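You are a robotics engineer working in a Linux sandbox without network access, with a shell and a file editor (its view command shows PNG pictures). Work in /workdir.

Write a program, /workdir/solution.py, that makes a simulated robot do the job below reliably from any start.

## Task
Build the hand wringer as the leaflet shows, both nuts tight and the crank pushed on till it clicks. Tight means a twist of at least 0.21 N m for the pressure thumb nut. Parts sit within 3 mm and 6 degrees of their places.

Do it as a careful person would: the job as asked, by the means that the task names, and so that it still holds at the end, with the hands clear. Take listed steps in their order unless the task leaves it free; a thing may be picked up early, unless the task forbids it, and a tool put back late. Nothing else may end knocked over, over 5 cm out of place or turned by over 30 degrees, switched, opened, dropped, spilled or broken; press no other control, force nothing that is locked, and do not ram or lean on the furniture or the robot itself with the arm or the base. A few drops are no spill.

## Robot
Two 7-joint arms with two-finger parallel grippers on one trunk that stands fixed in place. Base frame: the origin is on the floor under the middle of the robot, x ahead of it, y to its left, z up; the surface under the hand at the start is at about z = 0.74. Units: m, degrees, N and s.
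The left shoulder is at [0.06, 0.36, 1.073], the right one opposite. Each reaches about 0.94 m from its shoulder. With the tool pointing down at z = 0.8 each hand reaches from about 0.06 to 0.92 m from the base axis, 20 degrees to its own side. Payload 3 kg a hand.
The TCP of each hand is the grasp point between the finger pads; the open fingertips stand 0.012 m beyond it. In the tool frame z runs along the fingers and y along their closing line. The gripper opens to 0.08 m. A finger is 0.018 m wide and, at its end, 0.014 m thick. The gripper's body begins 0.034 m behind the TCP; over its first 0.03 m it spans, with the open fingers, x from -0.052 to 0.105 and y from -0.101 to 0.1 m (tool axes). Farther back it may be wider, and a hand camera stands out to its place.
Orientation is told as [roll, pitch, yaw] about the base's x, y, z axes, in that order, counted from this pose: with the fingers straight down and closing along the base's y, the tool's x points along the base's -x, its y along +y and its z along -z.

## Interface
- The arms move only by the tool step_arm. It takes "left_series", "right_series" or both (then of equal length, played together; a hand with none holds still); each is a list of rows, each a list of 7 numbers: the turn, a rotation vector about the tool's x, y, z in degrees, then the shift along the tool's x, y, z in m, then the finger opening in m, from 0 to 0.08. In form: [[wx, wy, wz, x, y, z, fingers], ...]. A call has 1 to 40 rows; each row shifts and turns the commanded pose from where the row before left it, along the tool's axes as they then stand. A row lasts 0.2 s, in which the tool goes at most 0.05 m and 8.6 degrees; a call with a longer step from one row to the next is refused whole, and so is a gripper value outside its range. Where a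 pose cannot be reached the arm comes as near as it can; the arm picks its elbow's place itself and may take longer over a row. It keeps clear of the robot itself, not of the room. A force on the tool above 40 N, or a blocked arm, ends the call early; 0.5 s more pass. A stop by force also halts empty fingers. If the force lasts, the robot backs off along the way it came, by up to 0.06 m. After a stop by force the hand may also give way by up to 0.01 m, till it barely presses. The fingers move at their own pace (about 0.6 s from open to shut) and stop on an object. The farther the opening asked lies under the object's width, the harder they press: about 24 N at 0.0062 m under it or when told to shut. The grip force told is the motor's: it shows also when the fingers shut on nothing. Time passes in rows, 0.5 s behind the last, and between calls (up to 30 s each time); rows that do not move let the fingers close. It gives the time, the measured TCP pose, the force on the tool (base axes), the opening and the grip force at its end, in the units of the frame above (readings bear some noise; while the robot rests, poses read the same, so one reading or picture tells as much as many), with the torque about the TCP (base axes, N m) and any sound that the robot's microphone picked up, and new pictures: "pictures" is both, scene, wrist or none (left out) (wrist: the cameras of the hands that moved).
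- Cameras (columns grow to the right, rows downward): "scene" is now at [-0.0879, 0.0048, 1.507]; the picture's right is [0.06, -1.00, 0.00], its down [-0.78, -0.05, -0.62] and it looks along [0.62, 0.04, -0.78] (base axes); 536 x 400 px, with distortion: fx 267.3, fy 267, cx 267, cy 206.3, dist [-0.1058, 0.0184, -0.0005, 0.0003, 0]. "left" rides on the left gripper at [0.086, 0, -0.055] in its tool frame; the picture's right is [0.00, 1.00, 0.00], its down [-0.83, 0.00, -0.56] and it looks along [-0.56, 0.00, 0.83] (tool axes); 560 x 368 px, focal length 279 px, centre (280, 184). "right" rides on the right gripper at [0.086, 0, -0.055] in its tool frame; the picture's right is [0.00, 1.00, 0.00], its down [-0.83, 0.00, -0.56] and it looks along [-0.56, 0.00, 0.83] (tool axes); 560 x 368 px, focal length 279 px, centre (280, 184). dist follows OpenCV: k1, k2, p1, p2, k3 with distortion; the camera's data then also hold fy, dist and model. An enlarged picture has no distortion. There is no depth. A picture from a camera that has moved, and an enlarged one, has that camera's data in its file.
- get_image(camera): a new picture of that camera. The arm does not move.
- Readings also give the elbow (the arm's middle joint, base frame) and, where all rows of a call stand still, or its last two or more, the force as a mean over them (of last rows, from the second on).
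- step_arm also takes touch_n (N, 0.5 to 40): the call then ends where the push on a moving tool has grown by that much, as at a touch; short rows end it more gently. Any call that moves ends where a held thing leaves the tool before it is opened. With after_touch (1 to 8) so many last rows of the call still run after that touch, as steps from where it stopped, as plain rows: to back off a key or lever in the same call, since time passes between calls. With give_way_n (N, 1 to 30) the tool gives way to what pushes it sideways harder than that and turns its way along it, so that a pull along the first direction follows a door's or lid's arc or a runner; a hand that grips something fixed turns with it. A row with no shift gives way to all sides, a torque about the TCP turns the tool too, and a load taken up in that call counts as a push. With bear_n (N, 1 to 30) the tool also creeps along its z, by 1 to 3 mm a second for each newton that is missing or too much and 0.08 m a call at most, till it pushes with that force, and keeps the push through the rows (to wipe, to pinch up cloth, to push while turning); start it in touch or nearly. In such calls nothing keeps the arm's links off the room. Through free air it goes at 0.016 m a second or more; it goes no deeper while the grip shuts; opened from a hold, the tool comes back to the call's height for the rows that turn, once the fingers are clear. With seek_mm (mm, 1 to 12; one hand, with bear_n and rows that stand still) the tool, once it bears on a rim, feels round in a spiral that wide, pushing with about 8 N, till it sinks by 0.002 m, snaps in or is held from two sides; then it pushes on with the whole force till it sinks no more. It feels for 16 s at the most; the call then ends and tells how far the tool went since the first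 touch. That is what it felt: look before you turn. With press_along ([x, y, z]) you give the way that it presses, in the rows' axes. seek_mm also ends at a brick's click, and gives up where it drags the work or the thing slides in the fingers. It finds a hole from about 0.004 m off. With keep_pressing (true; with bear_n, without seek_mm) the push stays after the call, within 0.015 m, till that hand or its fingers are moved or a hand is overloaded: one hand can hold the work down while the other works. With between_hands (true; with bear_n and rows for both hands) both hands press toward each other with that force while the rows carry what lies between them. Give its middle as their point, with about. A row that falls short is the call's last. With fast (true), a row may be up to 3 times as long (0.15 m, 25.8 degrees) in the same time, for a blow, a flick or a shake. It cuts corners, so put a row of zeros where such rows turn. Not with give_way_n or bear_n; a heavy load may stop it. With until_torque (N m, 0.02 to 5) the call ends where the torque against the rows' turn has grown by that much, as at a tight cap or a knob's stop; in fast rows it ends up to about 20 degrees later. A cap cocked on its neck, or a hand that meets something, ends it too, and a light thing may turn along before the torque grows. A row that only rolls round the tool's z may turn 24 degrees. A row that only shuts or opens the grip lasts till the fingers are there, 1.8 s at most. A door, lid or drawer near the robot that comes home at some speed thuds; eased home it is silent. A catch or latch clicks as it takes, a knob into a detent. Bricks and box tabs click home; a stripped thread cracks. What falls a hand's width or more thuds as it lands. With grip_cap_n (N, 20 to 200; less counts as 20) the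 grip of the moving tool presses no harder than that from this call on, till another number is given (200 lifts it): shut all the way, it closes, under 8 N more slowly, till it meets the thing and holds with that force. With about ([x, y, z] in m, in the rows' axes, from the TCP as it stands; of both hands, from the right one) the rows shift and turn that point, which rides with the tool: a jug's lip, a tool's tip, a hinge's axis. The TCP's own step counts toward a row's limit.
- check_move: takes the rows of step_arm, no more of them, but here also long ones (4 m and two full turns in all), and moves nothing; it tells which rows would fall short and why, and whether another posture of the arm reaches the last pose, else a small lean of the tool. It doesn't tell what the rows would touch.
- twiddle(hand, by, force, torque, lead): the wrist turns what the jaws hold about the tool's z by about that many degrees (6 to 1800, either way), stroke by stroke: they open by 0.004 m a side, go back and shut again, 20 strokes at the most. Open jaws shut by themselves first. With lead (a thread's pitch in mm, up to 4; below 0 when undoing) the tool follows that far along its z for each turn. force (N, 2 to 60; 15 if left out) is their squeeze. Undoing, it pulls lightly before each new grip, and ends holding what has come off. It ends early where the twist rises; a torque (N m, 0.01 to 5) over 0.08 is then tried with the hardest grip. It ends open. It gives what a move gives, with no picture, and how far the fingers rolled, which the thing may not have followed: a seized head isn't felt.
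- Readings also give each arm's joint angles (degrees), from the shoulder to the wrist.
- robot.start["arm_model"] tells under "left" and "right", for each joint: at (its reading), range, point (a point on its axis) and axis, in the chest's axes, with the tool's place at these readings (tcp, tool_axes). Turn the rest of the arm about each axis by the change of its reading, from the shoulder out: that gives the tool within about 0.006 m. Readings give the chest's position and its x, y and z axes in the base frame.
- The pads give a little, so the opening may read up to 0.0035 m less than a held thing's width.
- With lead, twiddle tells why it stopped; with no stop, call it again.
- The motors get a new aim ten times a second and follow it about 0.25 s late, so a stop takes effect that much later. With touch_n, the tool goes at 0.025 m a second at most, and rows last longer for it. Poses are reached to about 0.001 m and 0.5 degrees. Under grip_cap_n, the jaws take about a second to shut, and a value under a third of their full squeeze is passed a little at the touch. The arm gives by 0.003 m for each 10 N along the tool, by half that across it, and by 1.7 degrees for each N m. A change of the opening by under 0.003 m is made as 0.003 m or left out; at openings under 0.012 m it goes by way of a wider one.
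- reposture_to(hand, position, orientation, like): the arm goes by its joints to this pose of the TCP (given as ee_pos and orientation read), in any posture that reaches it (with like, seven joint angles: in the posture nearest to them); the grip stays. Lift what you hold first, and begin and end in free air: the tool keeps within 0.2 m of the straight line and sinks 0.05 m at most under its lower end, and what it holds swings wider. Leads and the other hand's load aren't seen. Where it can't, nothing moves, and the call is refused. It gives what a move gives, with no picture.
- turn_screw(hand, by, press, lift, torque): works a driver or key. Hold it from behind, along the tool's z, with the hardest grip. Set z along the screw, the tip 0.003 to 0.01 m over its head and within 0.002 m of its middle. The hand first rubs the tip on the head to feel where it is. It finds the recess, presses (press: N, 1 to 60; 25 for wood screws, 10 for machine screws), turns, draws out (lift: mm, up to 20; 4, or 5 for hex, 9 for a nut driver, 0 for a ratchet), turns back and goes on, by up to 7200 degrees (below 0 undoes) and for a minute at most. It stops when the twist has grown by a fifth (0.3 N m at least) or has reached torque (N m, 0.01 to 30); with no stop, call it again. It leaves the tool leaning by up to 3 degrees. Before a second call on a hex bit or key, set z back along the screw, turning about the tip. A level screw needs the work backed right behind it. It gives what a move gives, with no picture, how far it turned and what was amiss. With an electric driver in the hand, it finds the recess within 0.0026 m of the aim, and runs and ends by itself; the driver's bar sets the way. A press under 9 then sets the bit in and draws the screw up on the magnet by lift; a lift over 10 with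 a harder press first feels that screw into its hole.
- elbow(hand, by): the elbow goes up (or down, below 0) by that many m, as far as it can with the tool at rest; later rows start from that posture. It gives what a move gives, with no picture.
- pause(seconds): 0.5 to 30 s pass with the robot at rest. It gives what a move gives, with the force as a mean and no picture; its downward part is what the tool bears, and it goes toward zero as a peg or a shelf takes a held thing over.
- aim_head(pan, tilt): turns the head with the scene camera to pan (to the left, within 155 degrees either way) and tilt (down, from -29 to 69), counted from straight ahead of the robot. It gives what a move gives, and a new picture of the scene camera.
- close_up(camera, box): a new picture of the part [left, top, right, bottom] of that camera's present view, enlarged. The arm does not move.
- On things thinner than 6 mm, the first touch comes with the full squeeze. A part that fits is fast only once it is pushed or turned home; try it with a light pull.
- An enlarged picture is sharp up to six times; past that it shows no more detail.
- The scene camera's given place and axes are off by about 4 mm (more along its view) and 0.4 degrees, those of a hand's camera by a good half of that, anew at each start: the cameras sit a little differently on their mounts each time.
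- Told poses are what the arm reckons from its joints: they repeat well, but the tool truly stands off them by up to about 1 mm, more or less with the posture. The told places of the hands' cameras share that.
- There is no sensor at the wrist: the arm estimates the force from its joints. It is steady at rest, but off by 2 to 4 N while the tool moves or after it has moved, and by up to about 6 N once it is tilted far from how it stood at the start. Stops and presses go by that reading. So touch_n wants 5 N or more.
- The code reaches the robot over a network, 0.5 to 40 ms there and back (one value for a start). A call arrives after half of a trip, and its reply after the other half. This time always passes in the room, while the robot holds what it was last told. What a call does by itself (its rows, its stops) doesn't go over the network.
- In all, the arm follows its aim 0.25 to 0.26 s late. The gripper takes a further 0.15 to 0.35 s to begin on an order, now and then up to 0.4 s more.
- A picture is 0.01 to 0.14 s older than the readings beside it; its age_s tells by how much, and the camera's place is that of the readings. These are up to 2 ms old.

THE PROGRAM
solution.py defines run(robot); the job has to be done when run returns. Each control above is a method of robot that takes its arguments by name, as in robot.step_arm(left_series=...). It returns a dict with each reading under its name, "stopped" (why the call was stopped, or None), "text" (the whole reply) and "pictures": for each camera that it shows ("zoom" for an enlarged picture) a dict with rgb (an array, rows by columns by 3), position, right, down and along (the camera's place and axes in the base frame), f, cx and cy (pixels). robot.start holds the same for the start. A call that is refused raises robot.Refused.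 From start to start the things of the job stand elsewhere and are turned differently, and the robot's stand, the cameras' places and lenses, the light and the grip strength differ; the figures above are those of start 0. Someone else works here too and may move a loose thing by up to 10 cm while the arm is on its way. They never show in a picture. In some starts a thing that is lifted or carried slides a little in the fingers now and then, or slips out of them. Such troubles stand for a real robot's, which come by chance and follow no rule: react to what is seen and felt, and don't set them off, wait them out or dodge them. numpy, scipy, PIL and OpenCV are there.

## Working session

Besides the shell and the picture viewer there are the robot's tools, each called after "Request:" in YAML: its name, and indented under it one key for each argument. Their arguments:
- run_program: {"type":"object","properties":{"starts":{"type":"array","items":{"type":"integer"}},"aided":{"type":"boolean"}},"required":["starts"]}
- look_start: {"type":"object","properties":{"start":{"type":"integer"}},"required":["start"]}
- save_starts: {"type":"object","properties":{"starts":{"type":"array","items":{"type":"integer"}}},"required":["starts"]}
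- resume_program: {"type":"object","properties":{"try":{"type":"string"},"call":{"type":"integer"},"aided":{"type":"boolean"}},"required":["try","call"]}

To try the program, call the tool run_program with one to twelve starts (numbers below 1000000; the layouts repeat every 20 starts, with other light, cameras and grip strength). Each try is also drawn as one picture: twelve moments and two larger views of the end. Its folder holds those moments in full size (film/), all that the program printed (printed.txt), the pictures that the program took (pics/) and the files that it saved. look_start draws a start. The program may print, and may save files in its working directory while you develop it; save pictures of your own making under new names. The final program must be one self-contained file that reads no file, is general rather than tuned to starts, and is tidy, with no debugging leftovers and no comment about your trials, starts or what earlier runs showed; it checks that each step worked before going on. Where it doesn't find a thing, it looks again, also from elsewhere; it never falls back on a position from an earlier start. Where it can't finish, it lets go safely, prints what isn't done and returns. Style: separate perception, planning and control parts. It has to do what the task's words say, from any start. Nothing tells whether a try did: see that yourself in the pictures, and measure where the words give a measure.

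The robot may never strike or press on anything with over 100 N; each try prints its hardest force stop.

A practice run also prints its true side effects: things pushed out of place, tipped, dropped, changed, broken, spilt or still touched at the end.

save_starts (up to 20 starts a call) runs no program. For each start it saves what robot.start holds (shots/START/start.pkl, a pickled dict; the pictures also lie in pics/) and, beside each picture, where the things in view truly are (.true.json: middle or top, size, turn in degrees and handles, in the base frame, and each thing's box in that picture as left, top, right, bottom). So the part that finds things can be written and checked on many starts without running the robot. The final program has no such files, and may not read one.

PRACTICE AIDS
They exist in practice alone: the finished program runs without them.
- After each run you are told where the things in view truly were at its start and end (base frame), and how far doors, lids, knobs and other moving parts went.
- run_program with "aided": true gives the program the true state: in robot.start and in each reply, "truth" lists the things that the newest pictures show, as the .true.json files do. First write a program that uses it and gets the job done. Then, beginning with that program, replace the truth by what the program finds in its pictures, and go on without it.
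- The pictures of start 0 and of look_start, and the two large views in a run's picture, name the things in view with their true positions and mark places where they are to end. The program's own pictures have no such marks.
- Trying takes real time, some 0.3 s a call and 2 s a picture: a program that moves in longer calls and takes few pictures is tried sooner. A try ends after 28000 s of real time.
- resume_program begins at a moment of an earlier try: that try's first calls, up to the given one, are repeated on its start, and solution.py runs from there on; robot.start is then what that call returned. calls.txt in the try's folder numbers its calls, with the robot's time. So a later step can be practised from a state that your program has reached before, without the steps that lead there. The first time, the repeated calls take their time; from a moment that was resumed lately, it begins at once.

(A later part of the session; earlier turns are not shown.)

```bash
cd /workdir; cat src/30_finding.py
```

```text
# ---------------------------------------------------------------- perception: finding things

SURE, CLEAR, PLAUSIBLE = 0.95, 0.74, 0.6
CELL = 3 * MM
CHART_X, CHART_Y = np.arange(0.15, 1.1, CELL), np.arange(-0.75, 0.75, CELL)
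CHART = grid(CHART_X, CHART_Y)


def disc(radius):
    return cv2.getStructuringElement(cv2.MORPH_ELLIPSE, (2 * radius + 1,) * 2)


def chart(view, layer, level):
    """A layer of the picture as seen from above, on a level plane."""
    pixels = view.project(np.c_[CHART, np.full(len(CHART), level)]).reshape(len(CHART_X), len(CHART_Y), 2)
    return cv2.remap(layer, np.clip(pixels, -10, 1e4).astype(np.float32), None, cv2.INTER_LINEAR)


class Ground:
    """The table's bare wood and the boards that lie on it."""

    def __init__(self, views):
        top = TABLE_Z + BOARD_THICKNESS
        wood, blue = (sum(chart(view, view.colour_map(colour), level) for view in views) for colour, level in
                      ((WOOD, TABLE_Z), (BLUE, top)))
        wood, blue = (cv2.morphologyEx(np.uint8(mask), cv2.MORPH_OPEN, disc(1))
                      for mask in ((wood > 0.6) & (blue < 0.6), (blue > 0.6) & (wood < 0.7)))
        _, patches, sizes, _ = cv2.connectedComponentsWithStats(cv2.dilate(wood | blue, disc(2)))
        self.table = cv2.morphologyEx(np.uint8(patches == 1 + sizes[1:, -1].argmax()), cv2.MORPH_CLOSE, disc(20))
        self.bare = CELL * self.table * np.maximum(*(cv2.distanceTransform(m, cv2.DIST_L2, 3) for m in (wood, blue)))
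        self.boards = []
        outlines = cv2.findContours(cv2.morphologyEx(blue, cv2.MORPH_CLOSE, disc(4)), cv2.RETR_EXTERNAL,
                                    cv2.CHAIN_APPROX_SIMPLE)[0]
        for outline in outlines:
            if cv2.contourArea(outline) * CELL ** 2 > 0.015:
                centre, size, yaw = cv2.minAreaRect(np.float32((outline[:, 0, ::-1] * CELL + CHART[0]) / MM))
                pose = at_mm(*centre) @ shift(Z * (top - BOARD_THICKNESS / 2)) @ turn(Z, yaw)
                self.boards.append(Solid(pose, np.r_[np.array(size) * MM + CELL, BOARD_THICKNESS] / 2))

    def levels(self, points, grown=0.0):
        flat = np.c_[points[:, :2], np.full(len(points), TABLE_Z + BOARD_THICKNESS / 2)]
        return TABLE_Z + BOARD_THICKNESS * np.any([board.gap(flat) < grown for board in self.boards], 0)

    def level(self, position):
        return float(np.max(self.levels(np.array([position]))))

    def put_down(self, shape, pose, eye):
        """The pose slid along the line of sight until it touches the ground, and laid flat if it nearly is."""
        points, sight = apply(pose, shape.points), pose[:3, 3] - eye
        least, most = (np.min(points[:, 2] - self.levels(points, doubt)) - shape.stand for doubt in (4 * MM, -4 * MM))
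        pose = shift(-np.clip(0, least, most) * sight / sight[2]) @ pose
        flat = levelled(shape, pose)
        return pose if flat is None else flat

    def block(self, spot):
        self.bare = np.minimum(self.bare, np.linalg.norm(CHART - spot, axis=1).reshape(self.bare.shape) - 0.03)

    def cells(self, points):
        return tuple(np.clip(np.round((points[:, :2] - CHART[0]) / CELL), 0, np.array(self.bare.shape) - 1).astype(int).T)

    def room(self, points):
        """How far round each point the table or a board is bare and level."""
        return self.bare[self.cells(points)]

    def carries(self, thing):
        return self.table[self.cells(thing.points())].mean() > 0.75


def at_level(points, eye, level):
    """The points slid along their lines of sight to that height."""
    return eye + (points - eye) * (level - eye[2]) / (points[..., 2:] - eye[2])


def landing(aim, eye, ground, solids):
    """Where the middle of a small thing would be that shows toward the aim, lying on the first of the solids in line."""
    line = at_level(aim, eye, TABLE_Z + np.arange(0.16, 0.009, -3 * MM)[:, None])
    gaps = np.min([line[:, 2] - ground.levels(line)] + [solid.gap(line) for solid in solids if solid.half[0] > 5 * MM], 0)
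    return line[np.argmax(gaps < 0.013)]


def colour_spots(view, shape, ground, known, overlay=0.0):
    """Amounts and places of the shape's colour on the table; where known things show, it counts by the overlay."""
    middle = apply(shape.resting(np.eye(4), 0, 0, 0, TABLE_Z + BOARD_THICKNESS / 2), shape.solids[0].pose[:3, 3])
    layer = view.colour_map(shape.colour) * np.where(view.silhouette(solids_of(known), 1), overlay, 1).astype(np.float32)
    if shape.size < 0.1:
        layer = layer * (0.1 + view.detail)
    cells = np.max(shape.solids[0].half) / CELL
    amount = cv2.GaussianBlur(chart(view, layer, middle[2]) * ground.table, (0, 0), 0.4 * cells)
    peaks = (amount == cv2.dilate(amount, np.ones((int(1.2 * cells) | 1,) * 2, np.uint8))) & (amount > 0.03)
    spots = np.c_[CHART[peaks.ravel()] - middle[:2], np.full(peaks.sum(), middle[2])]
    return sorted(zip(amount[peaks], spots), key=lambda spot: -spot[0])


def colour_agreement(view, shape, pose, others):
    """How much of the silhouette has the shape's colour, less what is not accounted for round about it."""
    def share(colour, points):
        pixels = view.project(points)
        column, row = np.round(pixels[view.shows(pixels)]).astype(int).T
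        return view.colour_map(colour)[row, column].sum() / (view.clear[row, column].sum() + 1)

    inside, outside = colour_probes(view, shape, pose, 3 * MM)
    on_ground = ~hidden(at_level(outside, view.eye, TABLE_Z), view.eye, others)
    bare = min(1.0, (share(WOOD, outside[on_ground]) + share(BLUE, outside[on_ground])) / 0.7)
    amiss = 0.3 * share(shape.colour, outside[on_ground]) + 0.6 * (1 - bare)
    return share(shape.colour, inside[~hidden(inside, view.eye, others)]) - on_ground.mean() * amiss


def share_in_view(view, shape, pose, others=()):
    points = apply(pose, thinned(shape.points, 80))
    seen = view.shows(view.project(points)) & ~hidden(points, view.eye, others)
    column, row = np.round(view.project(points[seen])).astype(int).T
    return view.clear[row, column].sum() / len(points)


def rated(view, shape, fit, others=()):
    """The fit as a thing, with a quality that counts edges, colour and the usual way of lying."""
    quality = fit.support + 0.3 * colour_agreement(view, shape, fit.pose, others) + 0.03 * (shape.tumbles(fit.pose) == 0)
    return Thing(shape, fit.pose, quality)


def cross_checked(views, thing, ground, others):
    """The thing fitted to all the pictures that show it, with its mean quality in them."""
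    shape = thing.shape
    showing = [view for view in views if share_in_view(view, shape, thing.pose, others) > 0.7]
    if not showing:
        return replace(thing, quality=0.7 * thing.quality)
    leans = 1 if shape.size > 0.1 else 5
    pose = refine(showing, shape, thing.pose, stiffness((8, 8, 2), (leans, leans, 10)), 5 * MM).pose
    each = [max(rated(view, shape, refine([view], shape, start, stiffness(2, 1), 4 * MM)).quality
                for start in (pose, thing.pose)) for view in showing]
    return Thing(shape, ground.put_down(shape, pose, showing[0].eye), float(np.mean(each)))


def match_at(view, shape, spot, window, level, leans=0, others=()):
    """Matches of the shape in a window round the spot, lying on the level or leaning by some steps; best first."""
    tolerance = max(2.5 * MM, shape.size / 45)
    rests = [shape.resting(rest, yaw, *spot[:2], level) for rest, yaw in shape.attitudes]
    poses = [pose for rest in rests for pose in shape.leaning(rest, leans)]
    shifts = grid(steps(-window, window, tolerance), steps(-window, window, tolerance), [0])
    hold = stiffness((8, 8, 5), (10, 10, 10)) if leans else stiffness((8, 8, 1.5), (0.5, 0.5, 10))
    ranked = scan(view, shape, poses, shifts, tolerance, others=others)[:4 + 6 * leans]
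    fits = [refine([view], shape, pose, hold, 1.3 * tolerance, others=others) for _, pose in ranked]
    return sorted((rated(view, shape, fit, others) for fit in fits), key=lambda thing: -thing.quality)


def match_on(ground, view, shape, spot, window, others=()):
    """As match_at; a small thing at a board's rim may also lie on the other level, or lean."""
    levels = {ground.level(spot[:2] + offset) for offset in grid((-0.025, 0.025), (-0.025, 0.025))}
    matches = match_at(view, shape, spot, window, ground.level(spot), others=others)
    if matches and 0.5 < matches[0].quality < SURE + 0.1 and len(levels) > 1 and shape.size < 0.1:
        leaning = match_at(view, shape, matches[0].pose[:3, 3], 0.012, np.mean(list(levels)), 1, others)
        matches += [replace(match, quality=match.quality - 0.03) for match in leaning]
    return sorted(matches, key=lambda thing: -thing.quality)


def sightings(views, shape, count, ground, known):
    """Likely places of count things of the shape, each fitted to all the pictures that show it."""
    spots = sorted(((rank - amount, view, spot) for view in views
                    for rank, (amount, spot) in enumerate(colour_spots(view, shape, ground, known)[:count + 3])),
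                   key=lambda entry: entry[0])
    found = []
    for _, view, spot in spots:
        sure = pick_out([thing for thing in found if thing.quality > SURE + 0.1 * (shape in BLOCKS)], {shape: count}, known)
        if len(sure) == count:
            break
        if any(np.linalg.norm(thing.pose[:2, 3] - spot[:2]) < 0.4 * shape.size for thing in sure):
            continue
        found += [cross_checked(views, thing, ground, solids_of(known))
                  for thing in match_on(ground, view, shape, spot, 0.012 + 0.17 * shape.size)[:1]
                  if thing.quality > PLAUSIBLE and ground.carries(thing)]
    return [thing for thing in found if ground.carries(thing)]


def take_stock(views, wanted, ground, known):
    """Candidates for the wanted things; those that are sure narrow the search for the next."""
    found = []
    for shape, count in wanted.items():
        sure = pick_out([t for t in found if t.quality > SURE + (0.1 if t.shape in BLOCKS else -0.1)], wanted, known)
        found += sightings(views, shape, count, ground, [*known, *sure])
    return found


def sinks_into(thing, solids):
    return any(np.mean(solid.gap(thing.points()) < MM) > 0.15 for solid in solids)


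def overlap(thing, other):
    """Whether two things claim the same room."""
    return sinks_into(thing, other.solids()) or sinks_into(other, thing.solids())


def pick_out(candidates, wanted, known):
    """Of the candidates the best that keep clear of each other and of the known things, as many as wanted."""
    chosen = []
    for thing in sorted(candidates, key=lambda thing: -thing.quality):
        if (sum(t.shape is thing.shape for t in chosen) < wanted[thing.shape]
                and not any(overlap(thing, other) for other in (*known, *chosen))):
            chosen.append(thing)
    return chosen


def find_leaflet(views):
    """The leaflet stands behind the work and faces the robot."""
    found = []
    for view in views:
        poses = [shift([0.85, 0, TABLE_Z]) @ turn(Z, yaw) for yaw in range(-40, 41, 4)]
        shifts = grid(steps(-0.3, 0.3, 0.012), steps(-0.4, 0.4, 0.012), [0])
        for _, pose in scan(view, LEAFLET, poses, shifts, 0.012)[:2]:
            found.append(rated(view, LEAFLET, refine(views, LEAFLET, pose, stiffness((20, 20, 1), (0.5, 0.5, 5)), 0.015)))
    return max(found, key=lambda thing: thing.quality, default=None)


def levelled(shape, pose):
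    """The pose laid flat on the table or a board if it nearly is, else None."""
    upward = max((side * axis for axis in pose[:3, :3].T for side in (-1, 1)), key=lambda axis: axis[2])
    lean = np.degrees(np.arccos(min(1.0, upward[2])))
    flat = turned(pose, unit(np.cross(upward, Z)), lean)
    bottom = apply(flat, shape.points)[:, 2].min() - shape.stand
    drop = min((bottom - level for level in (TABLE_Z, TABLE_Z + BOARD_THICKNESS)), key=abs)
    return shift(-Z * drop) @ flat if abs(drop) < 3.5 * MM and lean < min(4, 0.25 / shape.size) else None


def settled(views, thing, ground, others):
    """The thing fitted closely, resting on the ground unless the pictures clearly show otherwise."""
    shape = thing.shape
    leaning = stiffness(6, (0.1 if shape in ROLLERS else 8, 8, 8), thing.pose)
    free = refine(views, shape, thing.pose, leaning, (2.5 if len(views) == 1 else 5) * MM, others=others)
    start = ground.put_down(shape, free.pose, views[-1].eye)
    hold = leaning + stiffness((6, 6, 1.5), 90)
    if levelled(shape, start) is not None:
        hold = stiffness((6, 6, 0.5), (0.2, 0.2, 8))
    resting = refine(views, shape, start, hold, 2 * MM, others=others)
    points = apply(free.pose, shape.points)
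    afloat = min([distance(start, free.pose)] + [abs(solid.gap(points).min()) for solid in others])
    doubt = np.clip(afloat / 0.05, 0.06, 0.25)
    fit = max(resting, replace(free, support=free.support - doubt), key=lambda fit: fit.support)
    qualities = [rated(view, shape, fit, others).quality - max(0.0, clutter(view, shape, fit.pose, others) - 0.03) * CL
                 - max(0.0, 0.6 - share_in_view(view, shape, fit.pose, others)) for view in views]
    return Thing(shape, fit.pose, float(np.mean(qualities)))
CL = 2

def recognise(views, thing, ground, others):
    """What close pictures show where the thing is thought to be; blocks may have been mistaken for each other."""
    def consider(matches):
        candidates = [settled(views, match, ground, others) for match in matches]
        found.extend(candidate for candidate in candidates if not sinks_into(candidate, others))

    def best():
        return max(found, key=lambda candidate: candidate.quality + 0.05 * (candidate.shape is thing.shape))

    found, view, aim = [replace(thing, quality=0.0)], views[-1], thing.pose[:3, 3]
    consider([replace(thing, pose=track(views, thing.shape, thing.pose, (5, 5, 1), (1, 1, 4), others=others).pose)])
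    for shape in BLOCKS if thing.shape in BLOCKS else [thing.shape]:
        if shape is thing.shape or best().quality < SURE + 0.15:
            consider(match_on(ground, view, shape, aim, 0.018, others)[:3])
    for spot in landing(aim, view.eye, ground, others), aim:
        if best().quality < SURE - 0.05:
            consider(match_at(view, thing.shape, spot, 0.015 + 0.1 * thing.shape.size, spot[2] - 0.013, 3, others))
    return best()


class Scene:
    """What is known of the table and the things on it."""

    def __init__(self):
        self.things, self.ground, self.bed = [], None, None
        self.mistakes = []  # sightings that a closer look did not bear out
        self.lost = []  # things that have to be looked for, as they were last seen
        self.bumps = []  # tool poses that the hand was stopped on its way to

    def loose(self, shape):
        return [thing for thing in self.things if thing.shape is shape and not thing.fixed]

    def besides(self, *things):
        return [thing for thing in self.things if thing not in things]

    def cover(self, thing, *ignored):
        """The solids of the other things that stand near enough to hide it."""
        return solids_of(other for other in self.besides(thing, *ignored) if other.shape is not LEAFLET
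                         and distance(other.pose, thing.pose) < 0.15 + (other.shape.size + thing.shape.size) / 2)

    def assembly(self):
        return [thing for thing in self.things if thing.fixed and thing.shape is not LEAFLET]

    def strays(self):
        """The loose things that lie on the bed or hang on its rods, the highest first."""
        found = [thing for thing in self.things if not thing.fixed
                 and np.all(np.abs(self.bed.solids()[0].local(thing.pose[:3, 3])[:2]) < BED.solids[0].half[:2])]
        return sorted(found, key=lambda thing: -thing.pose[2, 3])

    def fix(self, thing):
        """Counts the thing as built in; what was thought to lie in its room is forgotten."""
        thing.fixed = True
        self.things = [other for other in self.things if other.fixed or not overlap(other, thing)]

    def move_bed(self, pose):
        change = pose @ inverse(self.bed.pose)
        for thing in self.assembly():
            thing.pose = change @ thing.pose

    def find_workplace(self, views):
        """Finds the ground, the leaflet and the bed; returns whether the bed was seen."""
        self.ground, leaflet = Ground(views), find_leaflet(views)
        self.things = [replace(leaflet, fixed=True)] if leaflet and leaflet.quality > 0.4 else []
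        beds = [bed for bed in sightings(views, BED, 1, self.ground, self.things) if bed.quality > PLAUSIBLE]
        if beds:
            self.bed = replace(max(beds, key=lambda bed: bed.quality), fixed=True)
            self.things.append(self.bed)
        return bool(beds)

    def missing(self, things):
        counts = {shape: count - sum(thing.shape is shape for thing in things) for shape, count in KIT.items()}
        return {shape: count for shape, count in counts.items() if count > 0}

    def doubt(self, thing):
        return 0.2 * sum(other.shape is thing.shape and distance(other.pose, thing.pose) < 0.02 for other in self.mistakes)

    def update(self, views):
        """Looks afresh for all that is loose; earlier sightings still count, but for less."""
        known = [thing for thing in self.things if thing.fixed]
        wanted = self.missing(known)
        found = [replace(thing, quality=thing.quality - self.doubt(thing))
                 for thing in take_stock(views, wanted, self.ground, known)]
        found += [replace(thing, quality=0.88 * thing.quality) for thing in self.besides(*known) if thing.shape in wanted]
        self.things = known + pick_out([thing for thing in found if thing.quality > PLAUSIBLE], wanted, known)

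    def hunches(self, views, lost):
        """Guesses at a lost thing from its colour alone, on other things too; the likeliest first."""
        others, guesses, chosen = self.besides(lost), [], []
        for view in views:
            for amount, spot in colour_spots(view, lost.shape, self.ground, others, 0.5)[:8]:
                position = landing(spot, view.eye, self.ground, solids_of(others))
                likelihood = amount / (0.1 + np.linalg.norm(position[:2] - lost.pose[:2, 3]))
                guesses.append((likelihood, Thing(lost.shape, shift(position))))
        taken = [other for other in others if other.shape is lost.shape]
        for _, guess in sorted(guesses, key=lambda entry: -entry[0]):
            if not self.doubt(guess) and all(distance(guess.pose, other.pose) > 0.025 for other in taken + chosen):
                chosen.append(guess)
        return chosen

    def lose(self, thing):
        self.things = self.besides(thing)
        self.lost.append(thing)
```

```bash
cd /workdir; cat src/40_planning.py
```

```text
# ---------------------------------------------------------------- planning

HANDS = ("left", "right")
SIDE = {"left": 1, "right": -1}
DOWN = np.diag([-1.0, 1.0, -1.0, 1.0])
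CAMERA = at_mm(86, 0, -55) @ turn(Y, -34.2) @ turn(Z, 90)
ARM_REACH, FLANGE, WRIST_OFFSET, WRIST_SPAN = 0.719, 0.207, 0.088, 152
SHOULDER, WRIST_RADIUS = np.array([0.06, 0.36, 0]), 0.06
WIDE_OPEN, NUT_OPENING = 0.08, 0.045
MIN_CLEARANCE = 3 * MM
THIN_WALL = 3 * MM
EASY_COST, RELAY_COST = 5.5, 12


def tool_pose(position, yaw, pitch=0.0):
    return shift(position) @ turn(Z, yaw) @ turn(Y, pitch) @ DOWN


PARKED = {hand: tool_pose([0.3, 0.58 * side, 1.08], 0) for hand, side in SIDE.items()}


def wrist_centre(hand, tool):
    """Where the wrist's housing stands out from the tool's axis, toward the shoulder."""
    axis = tool[:3, 2]
    flange = tool[:3, 3] - FLANGE * axis
    home = (SHOULDER * [1, SIDE[hand], 1] - flange) * [1, 1, 0]
    return flange + WRIST_OFFSET * unit(home - (home @ axis) * axis)


def other_hand(hand):
    return HANDS[1 - HANDS.index(hand)]


def viewing_pose(eye, yaw, slant):
    """The tool pose with its camera at the eye, looking toward yaw, slanted from straight down."""
    return moved_to(tool_pose(eye, yaw, 34.2 - slant) @ CAMERA, eye) @ inverse(CAMERA)


def backed_off(tool, length):
    """The tool drawn back as nearly straight up as the fingers allow."""
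    return shift(length * unit(Z - tool[2, 1] * tool[:3, 1])) @ tool


def righted(tool):
    """The tool rolled about its grasp point until it closes level."""
    return turned(tool, unit(np.cross(Z, tool[:3, 1])), np.degrees(np.arcsin(tool[2, 1])))


def lean_of(tools):
    return np.degrees(np.arccos(np.clip(-tools[..., 2, 2], -1, 1)))


class Reach:
    """What one arm can reach, and smooth ways between its poses."""

    def __init__(self, hand, chest):
        self.side = SIDE[hand]
        self.shoulder = np.asarray(chest) + SHOULDER * [1, self.side, 1]

    def slack(self, tools):
        """How far the arm is from being stretched."""
        axis = tools[..., :3, 2]
        home = self.shoulder - tools[..., :3, 3] + FLANGE * axis
        aside = home - np.sum(home * axis, -1, keepdims=True) * axis
        return ARM_REACH - np.linalg.norm(home - WRIST_OFFSET * unit(aside), axis=-1)

    def yaw(self, tools):
        """The tool's yaw within the wrist's range, and its offset from mid range."""
        across, axis = tools[..., :3, 0], tools[..., :3, 2]
        middle = heading(tools[..., :3, 3] - FLANGE * axis - self.shoulder) - 45 * self.side
        offset = (heading(-across - axis * across[..., 2:] / (1 - axis[..., 2:])) - middle + 180) % 360 - 180
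        return middle + offset, offset

    def wrist(self, tool):
        """The tool's yaw and its lean as a rotation vector in degrees."""
        yaw = self.yaw(tool)[0]
        return yaw, apply(turn(Z, -yaw), unit(np.cross(-Z, tool[:3, 2])) * lean_of(tool))

    def strain(self, tools):
        """A cost that grows toward the arm's limits and is infinite beyond them."""
        slack, offset = self.slack(tools), np.abs(self.yaw(tools)[1])
        outward = np.maximum(0, np.sum(tools[..., :2, 2] * unit(tools[..., :2, 3] - self.shoulder[:2]), -1))
        stretched, folded = np.maximum(0, 1 - slack / 0.05), np.maximum(0, slack + 0.15 * outward - 0.42) / 0.06
        cost = (offset / 130) ** 4 + 2 * stretched ** 2 + folded ** 2 + 0.5 * (ARM_REACH - slack)
        return np.where((slack > 2 * MM) & (offset < WRIST_SPAN), cost, np.inf)

    def line(self, start, goal, pace=1.0):
        """Poses for the rows of a straight move, which sets out and arrives gently."""
        (yaw, lean), (end_yaw, end_lean) = self.wrist(start), self.wrist(goal)
        swing = np.hypot(end_yaw - yaw, np.linalg.norm(end_lean - lean))
        length = max(distance(start, goal) / 0.045, swing / 7.6) / pace
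        strides = np.r_[0.6, np.ones(int(np.ceil(max(0.0, length - 1.5)))), 0.6, 0.3] if length > 0.3 else np.ones(1)
        return [shift(start[:3, 3] + share * (goal[:3, 3] - start[:3, 3])) @ turn(Z, yaw + share * (end_yaw - yaw))
                @ turn(lean + share * (end_lean - lean), 1) @ DOWN for share in np.cumsum(strides) / strides.sum()]


class Obstacles:
    """Points on everything that the hand has to keep clear of, and the table."""

    HAND_POINTS = np.vstack([solid.surface(0.1) for solid in HAND_BODY])

    def __init__(self, things, boards, bumps=()):
        self.bumps = bumps
        tops = [board.surface(6 * MM) for board in boards]
        self.points = np.vstack([thing.points() for thing in things] + [p[p[:, 2] > TABLE_Z + 8 * MM] for p in tops]
                                + [np.empty((0, 3))])
        self.tree = cKDTree(self.points)

    def clearance(self, hand, tool, opening):
        """The least gap round the hand and its wrist; the fingertips may come closer than the rest."""
        if sum(distance(tool, bump) < 0.015 and angle(tool, bump) < 18 for bump in self.bumps) > 1:
            return 0.0
        local, wrist = apply(inverse(tool), self.points), wrist_centre(hand, tool)
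        local = local[(np.abs(local[:, 0]) < 0.135) & (np.abs(local[:, 1]) < 0.125) & (local[:, 2] < 0.03)]
        gaps = [apply(tool, self.HAND_POINTS)[:, 2].min() - TABLE_Z, 0.02,
                min(self.tree.query(wrist)[0], wrist[2] - TABLE_Z) - WRIST_RADIUS]
        gaps += [solid.gap(local).min(initial=1) for solid in HAND_BODY]
        local = local[np.abs(local[:, 0]) < 0.03]
        for solid in fingers(opening):
            tip = solid.placed(tool)
            above = tip.pose[2, 3] - np.abs(tip.pose[2, :3]) @ tip.half - TABLE_Z
            gaps += [solid.gap(local).min(initial=1) + 2.5 * MM, above + 2.5 * MM]
        return min(gaps)

    def top_along(self, start, goal, radius):
        """The height of the tallest thing near the line between two places."""
        way, offsets = (goal - start)[:2], self.points[:, :2] - start[:2]
        share = np.clip(offsets @ way / (way @ way + 1e-12), 0, 1)
        return self.points[np.linalg.norm(offsets - share[:, None] * way, axis=1) < radius, 2].max(initial=TABLE_Z)

    def detour(self, start, goal, load=None):
        """Corners of a way up, over everything and down; load is the held thing's points in the tool frame."""
        carried = [self.HAND_POINTS, fingers(WIDE_OPEN)[0].surface(1)] + ([] if load is None else [load])
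        depth = max(-(points @ pose[2, :3]).min() for points in carried for pose in (start, goal))
        level = self.top_along(start[:3, 3], goal[:3, 3], 0.145) + depth + 0.025
        return [raised(pose, level - pose[2, 3]) for pose in (start, goal) if pose[2, 3] < level - MM] + [goal]


def obstacles_in(scene, *ignored):
    return Obstacles(scene.besides(*ignored), scene.ground.boards if scene.ground else [], scene.bumps)


@dataclass(eq=False)
class Grasp:
    """The tool's pose in the frame of the thing, and the width between the pads; a makeshift only moves it about."""
    pose: np.ndarray
    width: float
    cost: float = 0.0
    makeshift: bool = False


def grasp_pose(closing, approach, lean):
    pose = np.eye(4)
    pose[:3, :3] = np.c_[np.cross(closing, approach), closing, approach]
    return pose @ turn(Y, lean)


def all_round_grasps(half, closings):
    """Grasps of a small box from every side, the pads 12 mm or a little less over it."""
    result = []
    for closing, cost in closings:
        for lean, back in itertools.product(range(0, 360, 5), (0, 2.5, 5)):
            pose = grasp_pose(closing, X if closing[2] else -Z, lean)
            rim = np.min(half / (np.abs(pose[:3, 2]) + 1e-9))
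            result.append(Grasp(pose @ shift(-Z * (rim + back * MM)), 2 * abs(closing @ half), cost + 0.025 * back ** 2))
    return result


def lengthwise_grasps(width, height, variants, shallower):
    """Grasps across a long part: variants are leans (camera up) with offsets toward the camera."""
    return [Grasp(at_mm(-side * offset, 0, height + back) @ grasp_pose(side * Y, -Z, lean), width * MM,
                  0.1 * rank + back / 2)
            for side in (-1, 1) for rank, (lean, offset) in enumerate(variants) for back in shallower]


def make_grasps():
    closings = [(side * axis, cost) for axis, cost in ((X, 0), (Y, 0.5), (Z, 0.5)) for side in (-1, 1)]
    grasps = {shape: all_round_grasps(shape.solids[0].half, closings) for shape in BLOCKS}
    grasps[NUT] = all_round_grasps(np.array([12, 14.5, 7]) * MM, [(Y, 0)])
    grasps[TRAY] = lengthwise_grasps(56, 10.5, ((15, -8), (20, -2)), (0, 3))
    grasps[TRAY] += [Grasp(at_mm(0, wall, 11) @ grasp_pose(side * Y, -Z, 0), THIN_WALL, 3, True)
                     for wall, side in grid((-26.5, 26.5), (-1, 1))]
    grasps[BAR] = lengthwise_grasps(54, 9.5, ((20, 15), (10, 20)), (0, 3))
    grasps[DRIVE_ROLLER] = grasps[TOP_ROLLER] = lengthwise_grasps(36, 2, ((20, -4), (15, -8)), (0, 3, 6))
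    grasps[CRANK] = [Grasp(turn(X, flip) @ at_mm(-8, 0, 5.5) @ grasp_pose(side * Y, -Z, lean), 21 * MM, cost)
                     for flip in (0, 180) for side, lean, cost in ((-1, -20, 0), (-1, -25, 0.1), (1, 45, 1))]
    for flip, side in grid((0, 180), (-1, 1)):
        grasps[CRANK] += [Grasp(turn(X, flip) @ at_mm(-8, 0, 5.5) @ grasp_pose(side * Y, -Z, lean), 21 * MM, 1, True)
                          for lean in (-40, -20, 0, 20, 40)]
        on_arm = at_mm(-26.6, -CRANK_THROW / 2) @ turn(X, flip) @ at_mm(z=4.5) @ grasp_pose(side * X, -Z, 0)
        grasps[CRANK].append(Grasp(on_arm, 5.8 * MM, 2, True))
    return grasps


GRASPS = make_grasps()
# The shut fingers with the edge of their tips on the back of the crank's hub.
POKES = [Grasp(HUB @ at_mm(-23.9) @ grasp_pose(side * Y, -Z, lean) @ at_mm(-9 * side, 0, -12), 0.0, cost)
         for side, lean, cost in ((-1, -30, 0), (-1, -22, 0.5), (-1, -40, 0.2), (1, 45, 1))]


@dataclass(eq=False)
class Stance:
    """A hand at a thing; crowding and opening are known once the room round it has been checked."""
    hand: str
    grasp: Grasp
    tool: np.ndarray
    cost: float
    crowding: float = None
    opening: float = None

    @property
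    def pose(self):
        return self.tool @ inverse(self.grasp.pose)

    def resembles(self, other):
        return self.hand == other.hand and distance(self.tool, other.tool) < 0.03 and angle(self.tool, other.tool) < 12


class Planner:
    """Chooses the hands and grasps that take a thing to its seat, by way of the table if need be."""

    def __init__(self, chest):
        self.reach = {hand: Reach(hand, chest) for hand in HANDS}

    def viewpoints(self, thing, cover, obstacles, hands, slant, like=None):
        """Yields hands and tool poses for a clear look at the whole thing, best first."""
        points = thinned(thing.points(), 60)
        middle, options = (points.min(0) + points.max(0)) / 2, []
        for yaw, more_slant, farther in itertools.product(range(-180, 180, 20), (0, -15, 15), (0, 0.07)):
            sight = apply(turn(Z, yaw) @ turn(Y, -slant - more_slant), -Z)
            eye = middle - (max(0.19, 1.2 * thing.shape.size) + farther) * sight
            tool = viewing_pose(eye, yaw, slant + more_slant)
            strains = {hand: self.reach[hand].strain(tool) for hand in hands}
            if min(strains.values()) < np.inf:
                local = apply(inverse(tool @ CAMERA), points)
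                seen = np.all(np.abs(local[:, :2]) < local[:, 2:] * [0.92, 0.6], 1)
                seen &= ~hidden(points, eye, [*cover, *(finger.placed(tool) for finger in fingers(WIDE_OPEN))])
                cost = 8 * (1 - seen.mean()) + abs(more_slant) / 30 + 6 * farther
                cost += 2 * abs(tool[:3, 0] @ thing.pose[:3, 0]) * (thing.fixed and thing.shape.size > 0.1 and thing.shape is not BED)
                cost += 0 if like is None else angle(tool, like) / 120
                options += [(cost + strain, hand, tool) for hand, strain in strains.items() if strain < np.inf]
        for _, hand, tool in sorted(options, key=lambda option: option[0]):
            if obstacles.clearance(hand, tool, WIDE_OPEN) > 0.018:
                yield hand, tool

    def stances(self, shape, poses, max_lean, grasps=None):
        """The hands and grasps that reach the thing in these poses, cheapest first."""
        grasps = grasps or GRASPS[shape]
        tools = np.reshape(poses, (-1, 1, 4, 4)) @ np.array([grasp.pose for grasp in grasps])
        lowest = tools[..., 2, 3] + np.min(tools[..., 2, ::2] @ HAND_PROFILE.T, -1)
        handy = (lean_of(tools) < max_lean + 0.1) & (np.abs(tools[..., 2, 1]) < 0.5) & (lowest > TABLE_Z + MIN_CLEARANCE)
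        options = [(grasps[index], tool, 8 * tool[2, 1] ** 2) for index, tool in zip(np.nonzero(handy)[1], tools[handy])]
        options += [(grasp, righted(tool), 0.5 + 2 * cost) for grasp, tool, cost in options if cost > 0.05]
        tools = np.reshape([tool for _, tool, _ in options], (-1, 4, 4))
        hovers = tools.copy()
        hovers[:, 2, 3] = TABLE_Z + 0.2
        result = []
        for hand, reach in self.reach.items():
            strains = np.maximum(reach.strain(tools), reach.strain(hovers)) + lean_of(tools) / 30
            result += [Stance(hand, grasp, tool, strain + cost + grasp.cost)
                       for (grasp, tool, cost), strain in zip(options, strains) if strain < np.inf]
        return sorted(result, key=lambda stance: stance.cost)

    def picks(self, shape, pose, max_lean, grasps=None):
        return self.stances(shape, [pose] if shape.axis is None else shape.equivalents(pose), max_lean, grasps)

    @staticmethod
    def crowding(stance, obstacles, height=0.0):
        """The cost of a tight fit round the hand, held that much higher; infinite if it does not fit."""
        if stance.crowding is None:
            tool, stance.crowding = raised(stance.tool, height), np.inf
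            for spare, cost in ((0.007, 1), (0.012, 0.3), (0.02, 0)):
                opening = min(stance.grasp.width + spare, WIDE_OPEN)
                gap = min(obstacles.clearance(stance.hand, backed_off(tool, back), opening) for back in (0, 0.015))
                cost += 2 * max(0.0, 1 - gap / 0.01) ** 2
                if gap < MIN_CLEARANCE or cost > stance.crowding:
                    break
                stance.crowding, stance.opening = cost, opening
        return stance.crowding

    @staticmethod
    def release_height(seat, stance, obstacles):
        """How far above its seat a block is let go, for the hand to keep clear of the rods."""
        def fits(height):
            gap = obstacles.clearance(stance.hand, raised(stance.tool, height), stance.grasp.width + 0.01)
            return gap > MIN_CLEARANCE + MM

        heights = steps(0, seat.catch, 3 * MM)[::-1] if seat.shape in BLOCKS else [0.0]
        return min(itertools.takewhile(fits, heights), default=heights[0])

    def insertions(self, seat, bed):
        grasps = [grasp for grasp in GRASPS[seat.shape] if not grasp.makeshift]
        return self.stances(seat.shape, seat.poses(standing(bed)), {NUT: 0, CRANK: 50}.get(seat.shape, 30), grasps)

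    def pairs(self, picks, ends, obstacles, end_height=lambda end: 0.0):
        """Yields a pick with a way of setting the thing down in the same grasp, roughly cheapest first."""
        ways = {}
        for end in ends:
            ways.setdefault((end.hand, end.grasp), []).append(end)
        queue = [(pick.cost + end.cost, order, False, pick, end) for order, (pick, end) in
                 enumerate((pick, end) for pick in picks for end in ways.get((pick.hand, pick.grasp), []))]
        heapq.heapify(queue)
        while queue:
            cost, order, checked, pick, end = heapq.heappop(queue)
            if checked:
                yield cost, pick, end
            elif self.crowding(pick, obstacles) < np.inf:
                if end.crowding is None:
                    self.crowding(end, obstacles, end_height(end))
                if end.crowding < np.inf:
                    heapq.heappush(queue, (cost + pick.crowding + end.crowding, order, True, pick, end))

    def to_seat(self, pose, seat, bed, obstacles, insertions=None):
        """Yields the ways to take the thing from that pose straight to its seat."""
        insertions = insertions or self.insertions(seat, bed)
        grasps = list(dict.fromkeys(end.grasp for end in insertions))
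        picks = self.picks(seat.shape, pose, 50, grasps) if grasps else []
        return self.pairs(picks, insertions, obstacles, lambda end: self.release_height(seat, end, obstacles))

    @staticmethod
    def free_spots(ground, obstacles, near, count):
        """Open places on the table and the boards, the roomiest and nearest first."""
        spots = grid(np.arange(0.3, 0.9, 0.015), np.arange(-0.6, 0.6, 0.015))
        low, tall = (cKDTree(obstacles.points[obstacles.points[:, 2] > TABLE_Z + height, :2]) for height in (0.01, 0.06))
        room = np.minimum(ground.room(spots), low.query(spots)[0])
        merit = np.minimum(room, 0.07) + 0.25 * np.minimum(tall.query(spots)[0], 0.15)
        merit -= 0.08 * np.linalg.norm(spots - near[:2], axis=1)
        chosen = []
        for spot in spots[room > 0.03][np.argsort(-merit[room > 0.03])]:
            if len(chosen) < count and all(np.linalg.norm(spot - other) > 0.05 for other in chosen):
                chosen.append(spot)
        return chosen

    @staticmethod
    def lodgings(shape, rest, spot, ground, obstacles):
        """The poses in which the shape has room to lie at the spot."""
        poses = [shape.resting(rest, yaw, *spot, ground.level(spot)) for r, yaw in shape.attitudes if r is rest][::2]
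        outlines = [apply(pose, thinned(shape.points, 200)) for pose in poses]
        return [pose for pose, points in zip(poses, outlines)
                if ground.room(points).min() > 0.006 and obstacles.tree.query(points)[0].min() > 0.01]

    def free_picks(self, shape, pose, obstacles):
        """Yields the best pick with room round it for each hand and grasp."""
        served = set()
        for pick in self.picks(shape, pose, 62):
            if (pick.hand, pick.grasp) not in served and self.crowding(pick, obstacles) < np.inf:
                served.add((pick.hand, pick.grasp))
                yield pick

    def relays(self, shape, picks, spots, ground, obstacles, useful=lambda pose: True):
        """Yields ways to lay the thing down at one of the spots, in a pose that the test finds useful."""
        grasps = list(dict.fromkeys(pick.grasp for pick in picks))
        for rest, spot in itertools.product(shape.rests, spots if picks else []):
            ways = []
            for pose in filter(useful, self.lodgings(shape, rest, spot, ground, obstacles)):
                ends = self.stances(shape, shape.equivalents(pose), 62, grasps)
                ways += itertools.islice(self.pairs(picks, ends, obstacles), 1)
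            yield from sorted(ways, key=lambda way: way[0])[:3]

    def to_open(self, thing, picks, ground, obstacles):
        """Yields ways to lay the thing down elsewhere, the same way up if that can be done."""
        spots = [spot for spot in self.free_spots(ground, obstacles, thing.pose[:3, 3], 12)
                 if np.linalg.norm(spot - thing.pose[:2, 3]) > 0.05]
        return self.relays(thing.shape, picks, spots, ground, obstacles)

    def by_table(self, thing, seat, bed, ground, obstacles):
        """Yields ways to lay the thing down again: ready for its seat, else nearer to that, else in the open."""
        shape, insertions = thing.shape, self.insertions(seat, bed)
        tumbles = shape.tumbles(thing.pose)
        picks = list(self.free_picks(shape, thing.pose, obstacles)) if insertions else []
        spots = self.free_spots(ground, obstacles, (thing.pose[:3, 3] + bed[:3, 3] + [0.45, 0, 0]) / 3, 30)

        def ready(pose):
            return any(self.to_seat(pose, seat, bed, obstacles, insertions))

        def better(pose):
            return shape.tumbles(pose) < tumbles or ready(pose)

        def promising(way):
            pose = way[2].pose
            easy = [pick for pick in self.picks(shape, pose, 62) if pick.cost < EASY_COST]
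            return any(self.relays(shape, easy, [pose[:2, 3]], ground, obstacles, better))

        if tumbles < 2 or shape is CRANK:
            yield from self.relays(shape, picks, spots[:12 if shape.size < 0.1 else None], ground, obstacles, ready)
        yield from self.relays(shape, picks, spots[:12], ground, obstacles, lambda pose: shape.tumbles(pose) < tumbles)
        yield from filter(promising, self.relays(shape, picks, spots[:6], ground, obstacles))
        yield from self.to_open(thing, picks, ground, obstacles)

    def blocker(self, thing, scene):
        """The loose neighbour that leaves the fingers no room at the thing, or None."""
        if any(self.free_picks(thing.shape, thing.pose, obstacles_in(scene, thing))):
            return None
        tree = cKDTree(thing.points())
        gaps = {other: tree.query(other.points())[0].min() for other in scene.besides(thing) if not other.fixed}
        return min((other for other in gaps if gaps[other] < 0.06), key=gaps.get, default=None)

    def at_nut(self, pose, obstacles):
        """Upright stances over a nut that leave the hand room to turn both ways, best first."""
        options = []
        for (hand, reach), yaw in itertools.product(self.reach.items(), range(0, 360, 15)):
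            sweep = np.array([tool_pose(pose[:3, 3] + 9 * MM * Z, yaw + swing) for swing in range(-60, 61, 30)])
            gap = min(obstacles.clearance(hand, raised(tool, 0.02), WIDE_OPEN) for tool in sweep)
            options.append((reach.strain(sweep).max() + 200 * (0.02 - gap), hand, sweep[2]))
        return [(hand, tool) for cost, hand, tool in sorted(options, key=lambda option: option[0]) if cost < np.inf]

    def at_hub(self, seat, bed, obstacles):
        """The stances in which the shut fingers can push the crank home, best first."""
        stances = self.stances(CRANK, seat.poses(standing(bed))[:1], 50, POKES)
        return [stance for stance in stances if self.crowding(stance, obstacles) < np.inf]

    def assign(self, seats, things, scene):
        """Which thing to take to which seat next, with the pick that it would need."""
        ways = {(seat, thing): next(self.to_seat(thing.pose, seat, scene.bed.pose, obstacles_in(scene, thing)), None)
                for seat in seats for thing in things}
        costs = {pair: (way[0] if way else RELAY_COST) - pair[1].quality for pair, way in ways.items()}
        matchings = [list(zip(*orders)) for orders in
                     itertools.product(itertools.permutations(seats), itertools.permutations(things))]
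        pair = min(min(matchings, key=lambda pairs: sum(map(costs.get, pairs))), key=costs.get)
        return *pair, ways[pair] and ways[pair][1]

    def crank_end(self, seats, scene):
        """The bed's pose, turned so that the crank and its roller are easiest to fit."""
        def effort(bed):
            total, built = 0.0, [thing for thing in scene.things if thing.shape is LEAFLET] + [Thing(BED, bed)]
            for seat in seats:
                if seat.shape in (DRIVE_ROLLER, CRANK):
                    obstacles = Obstacles(built, scene.ground.boards)
                    ends = [end.cost + self.crowding(end, obstacles) for end in self.insertions(seat, bed)[:12]]
                    ways = [next(self.to_seat(thing.pose, seat, bed, obstacles), None) for thing in scene.loose(seat.shape)]
                    total += min([way[0] for way in ways if way] + [RELAY_COST + min(ends, default=np.inf)])
                built.append(Thing(seat.shape, bed @ seat.pose))
            return total

        return min((scene.bed.pose @ twin for twin in BED.twins), key=effort)
```

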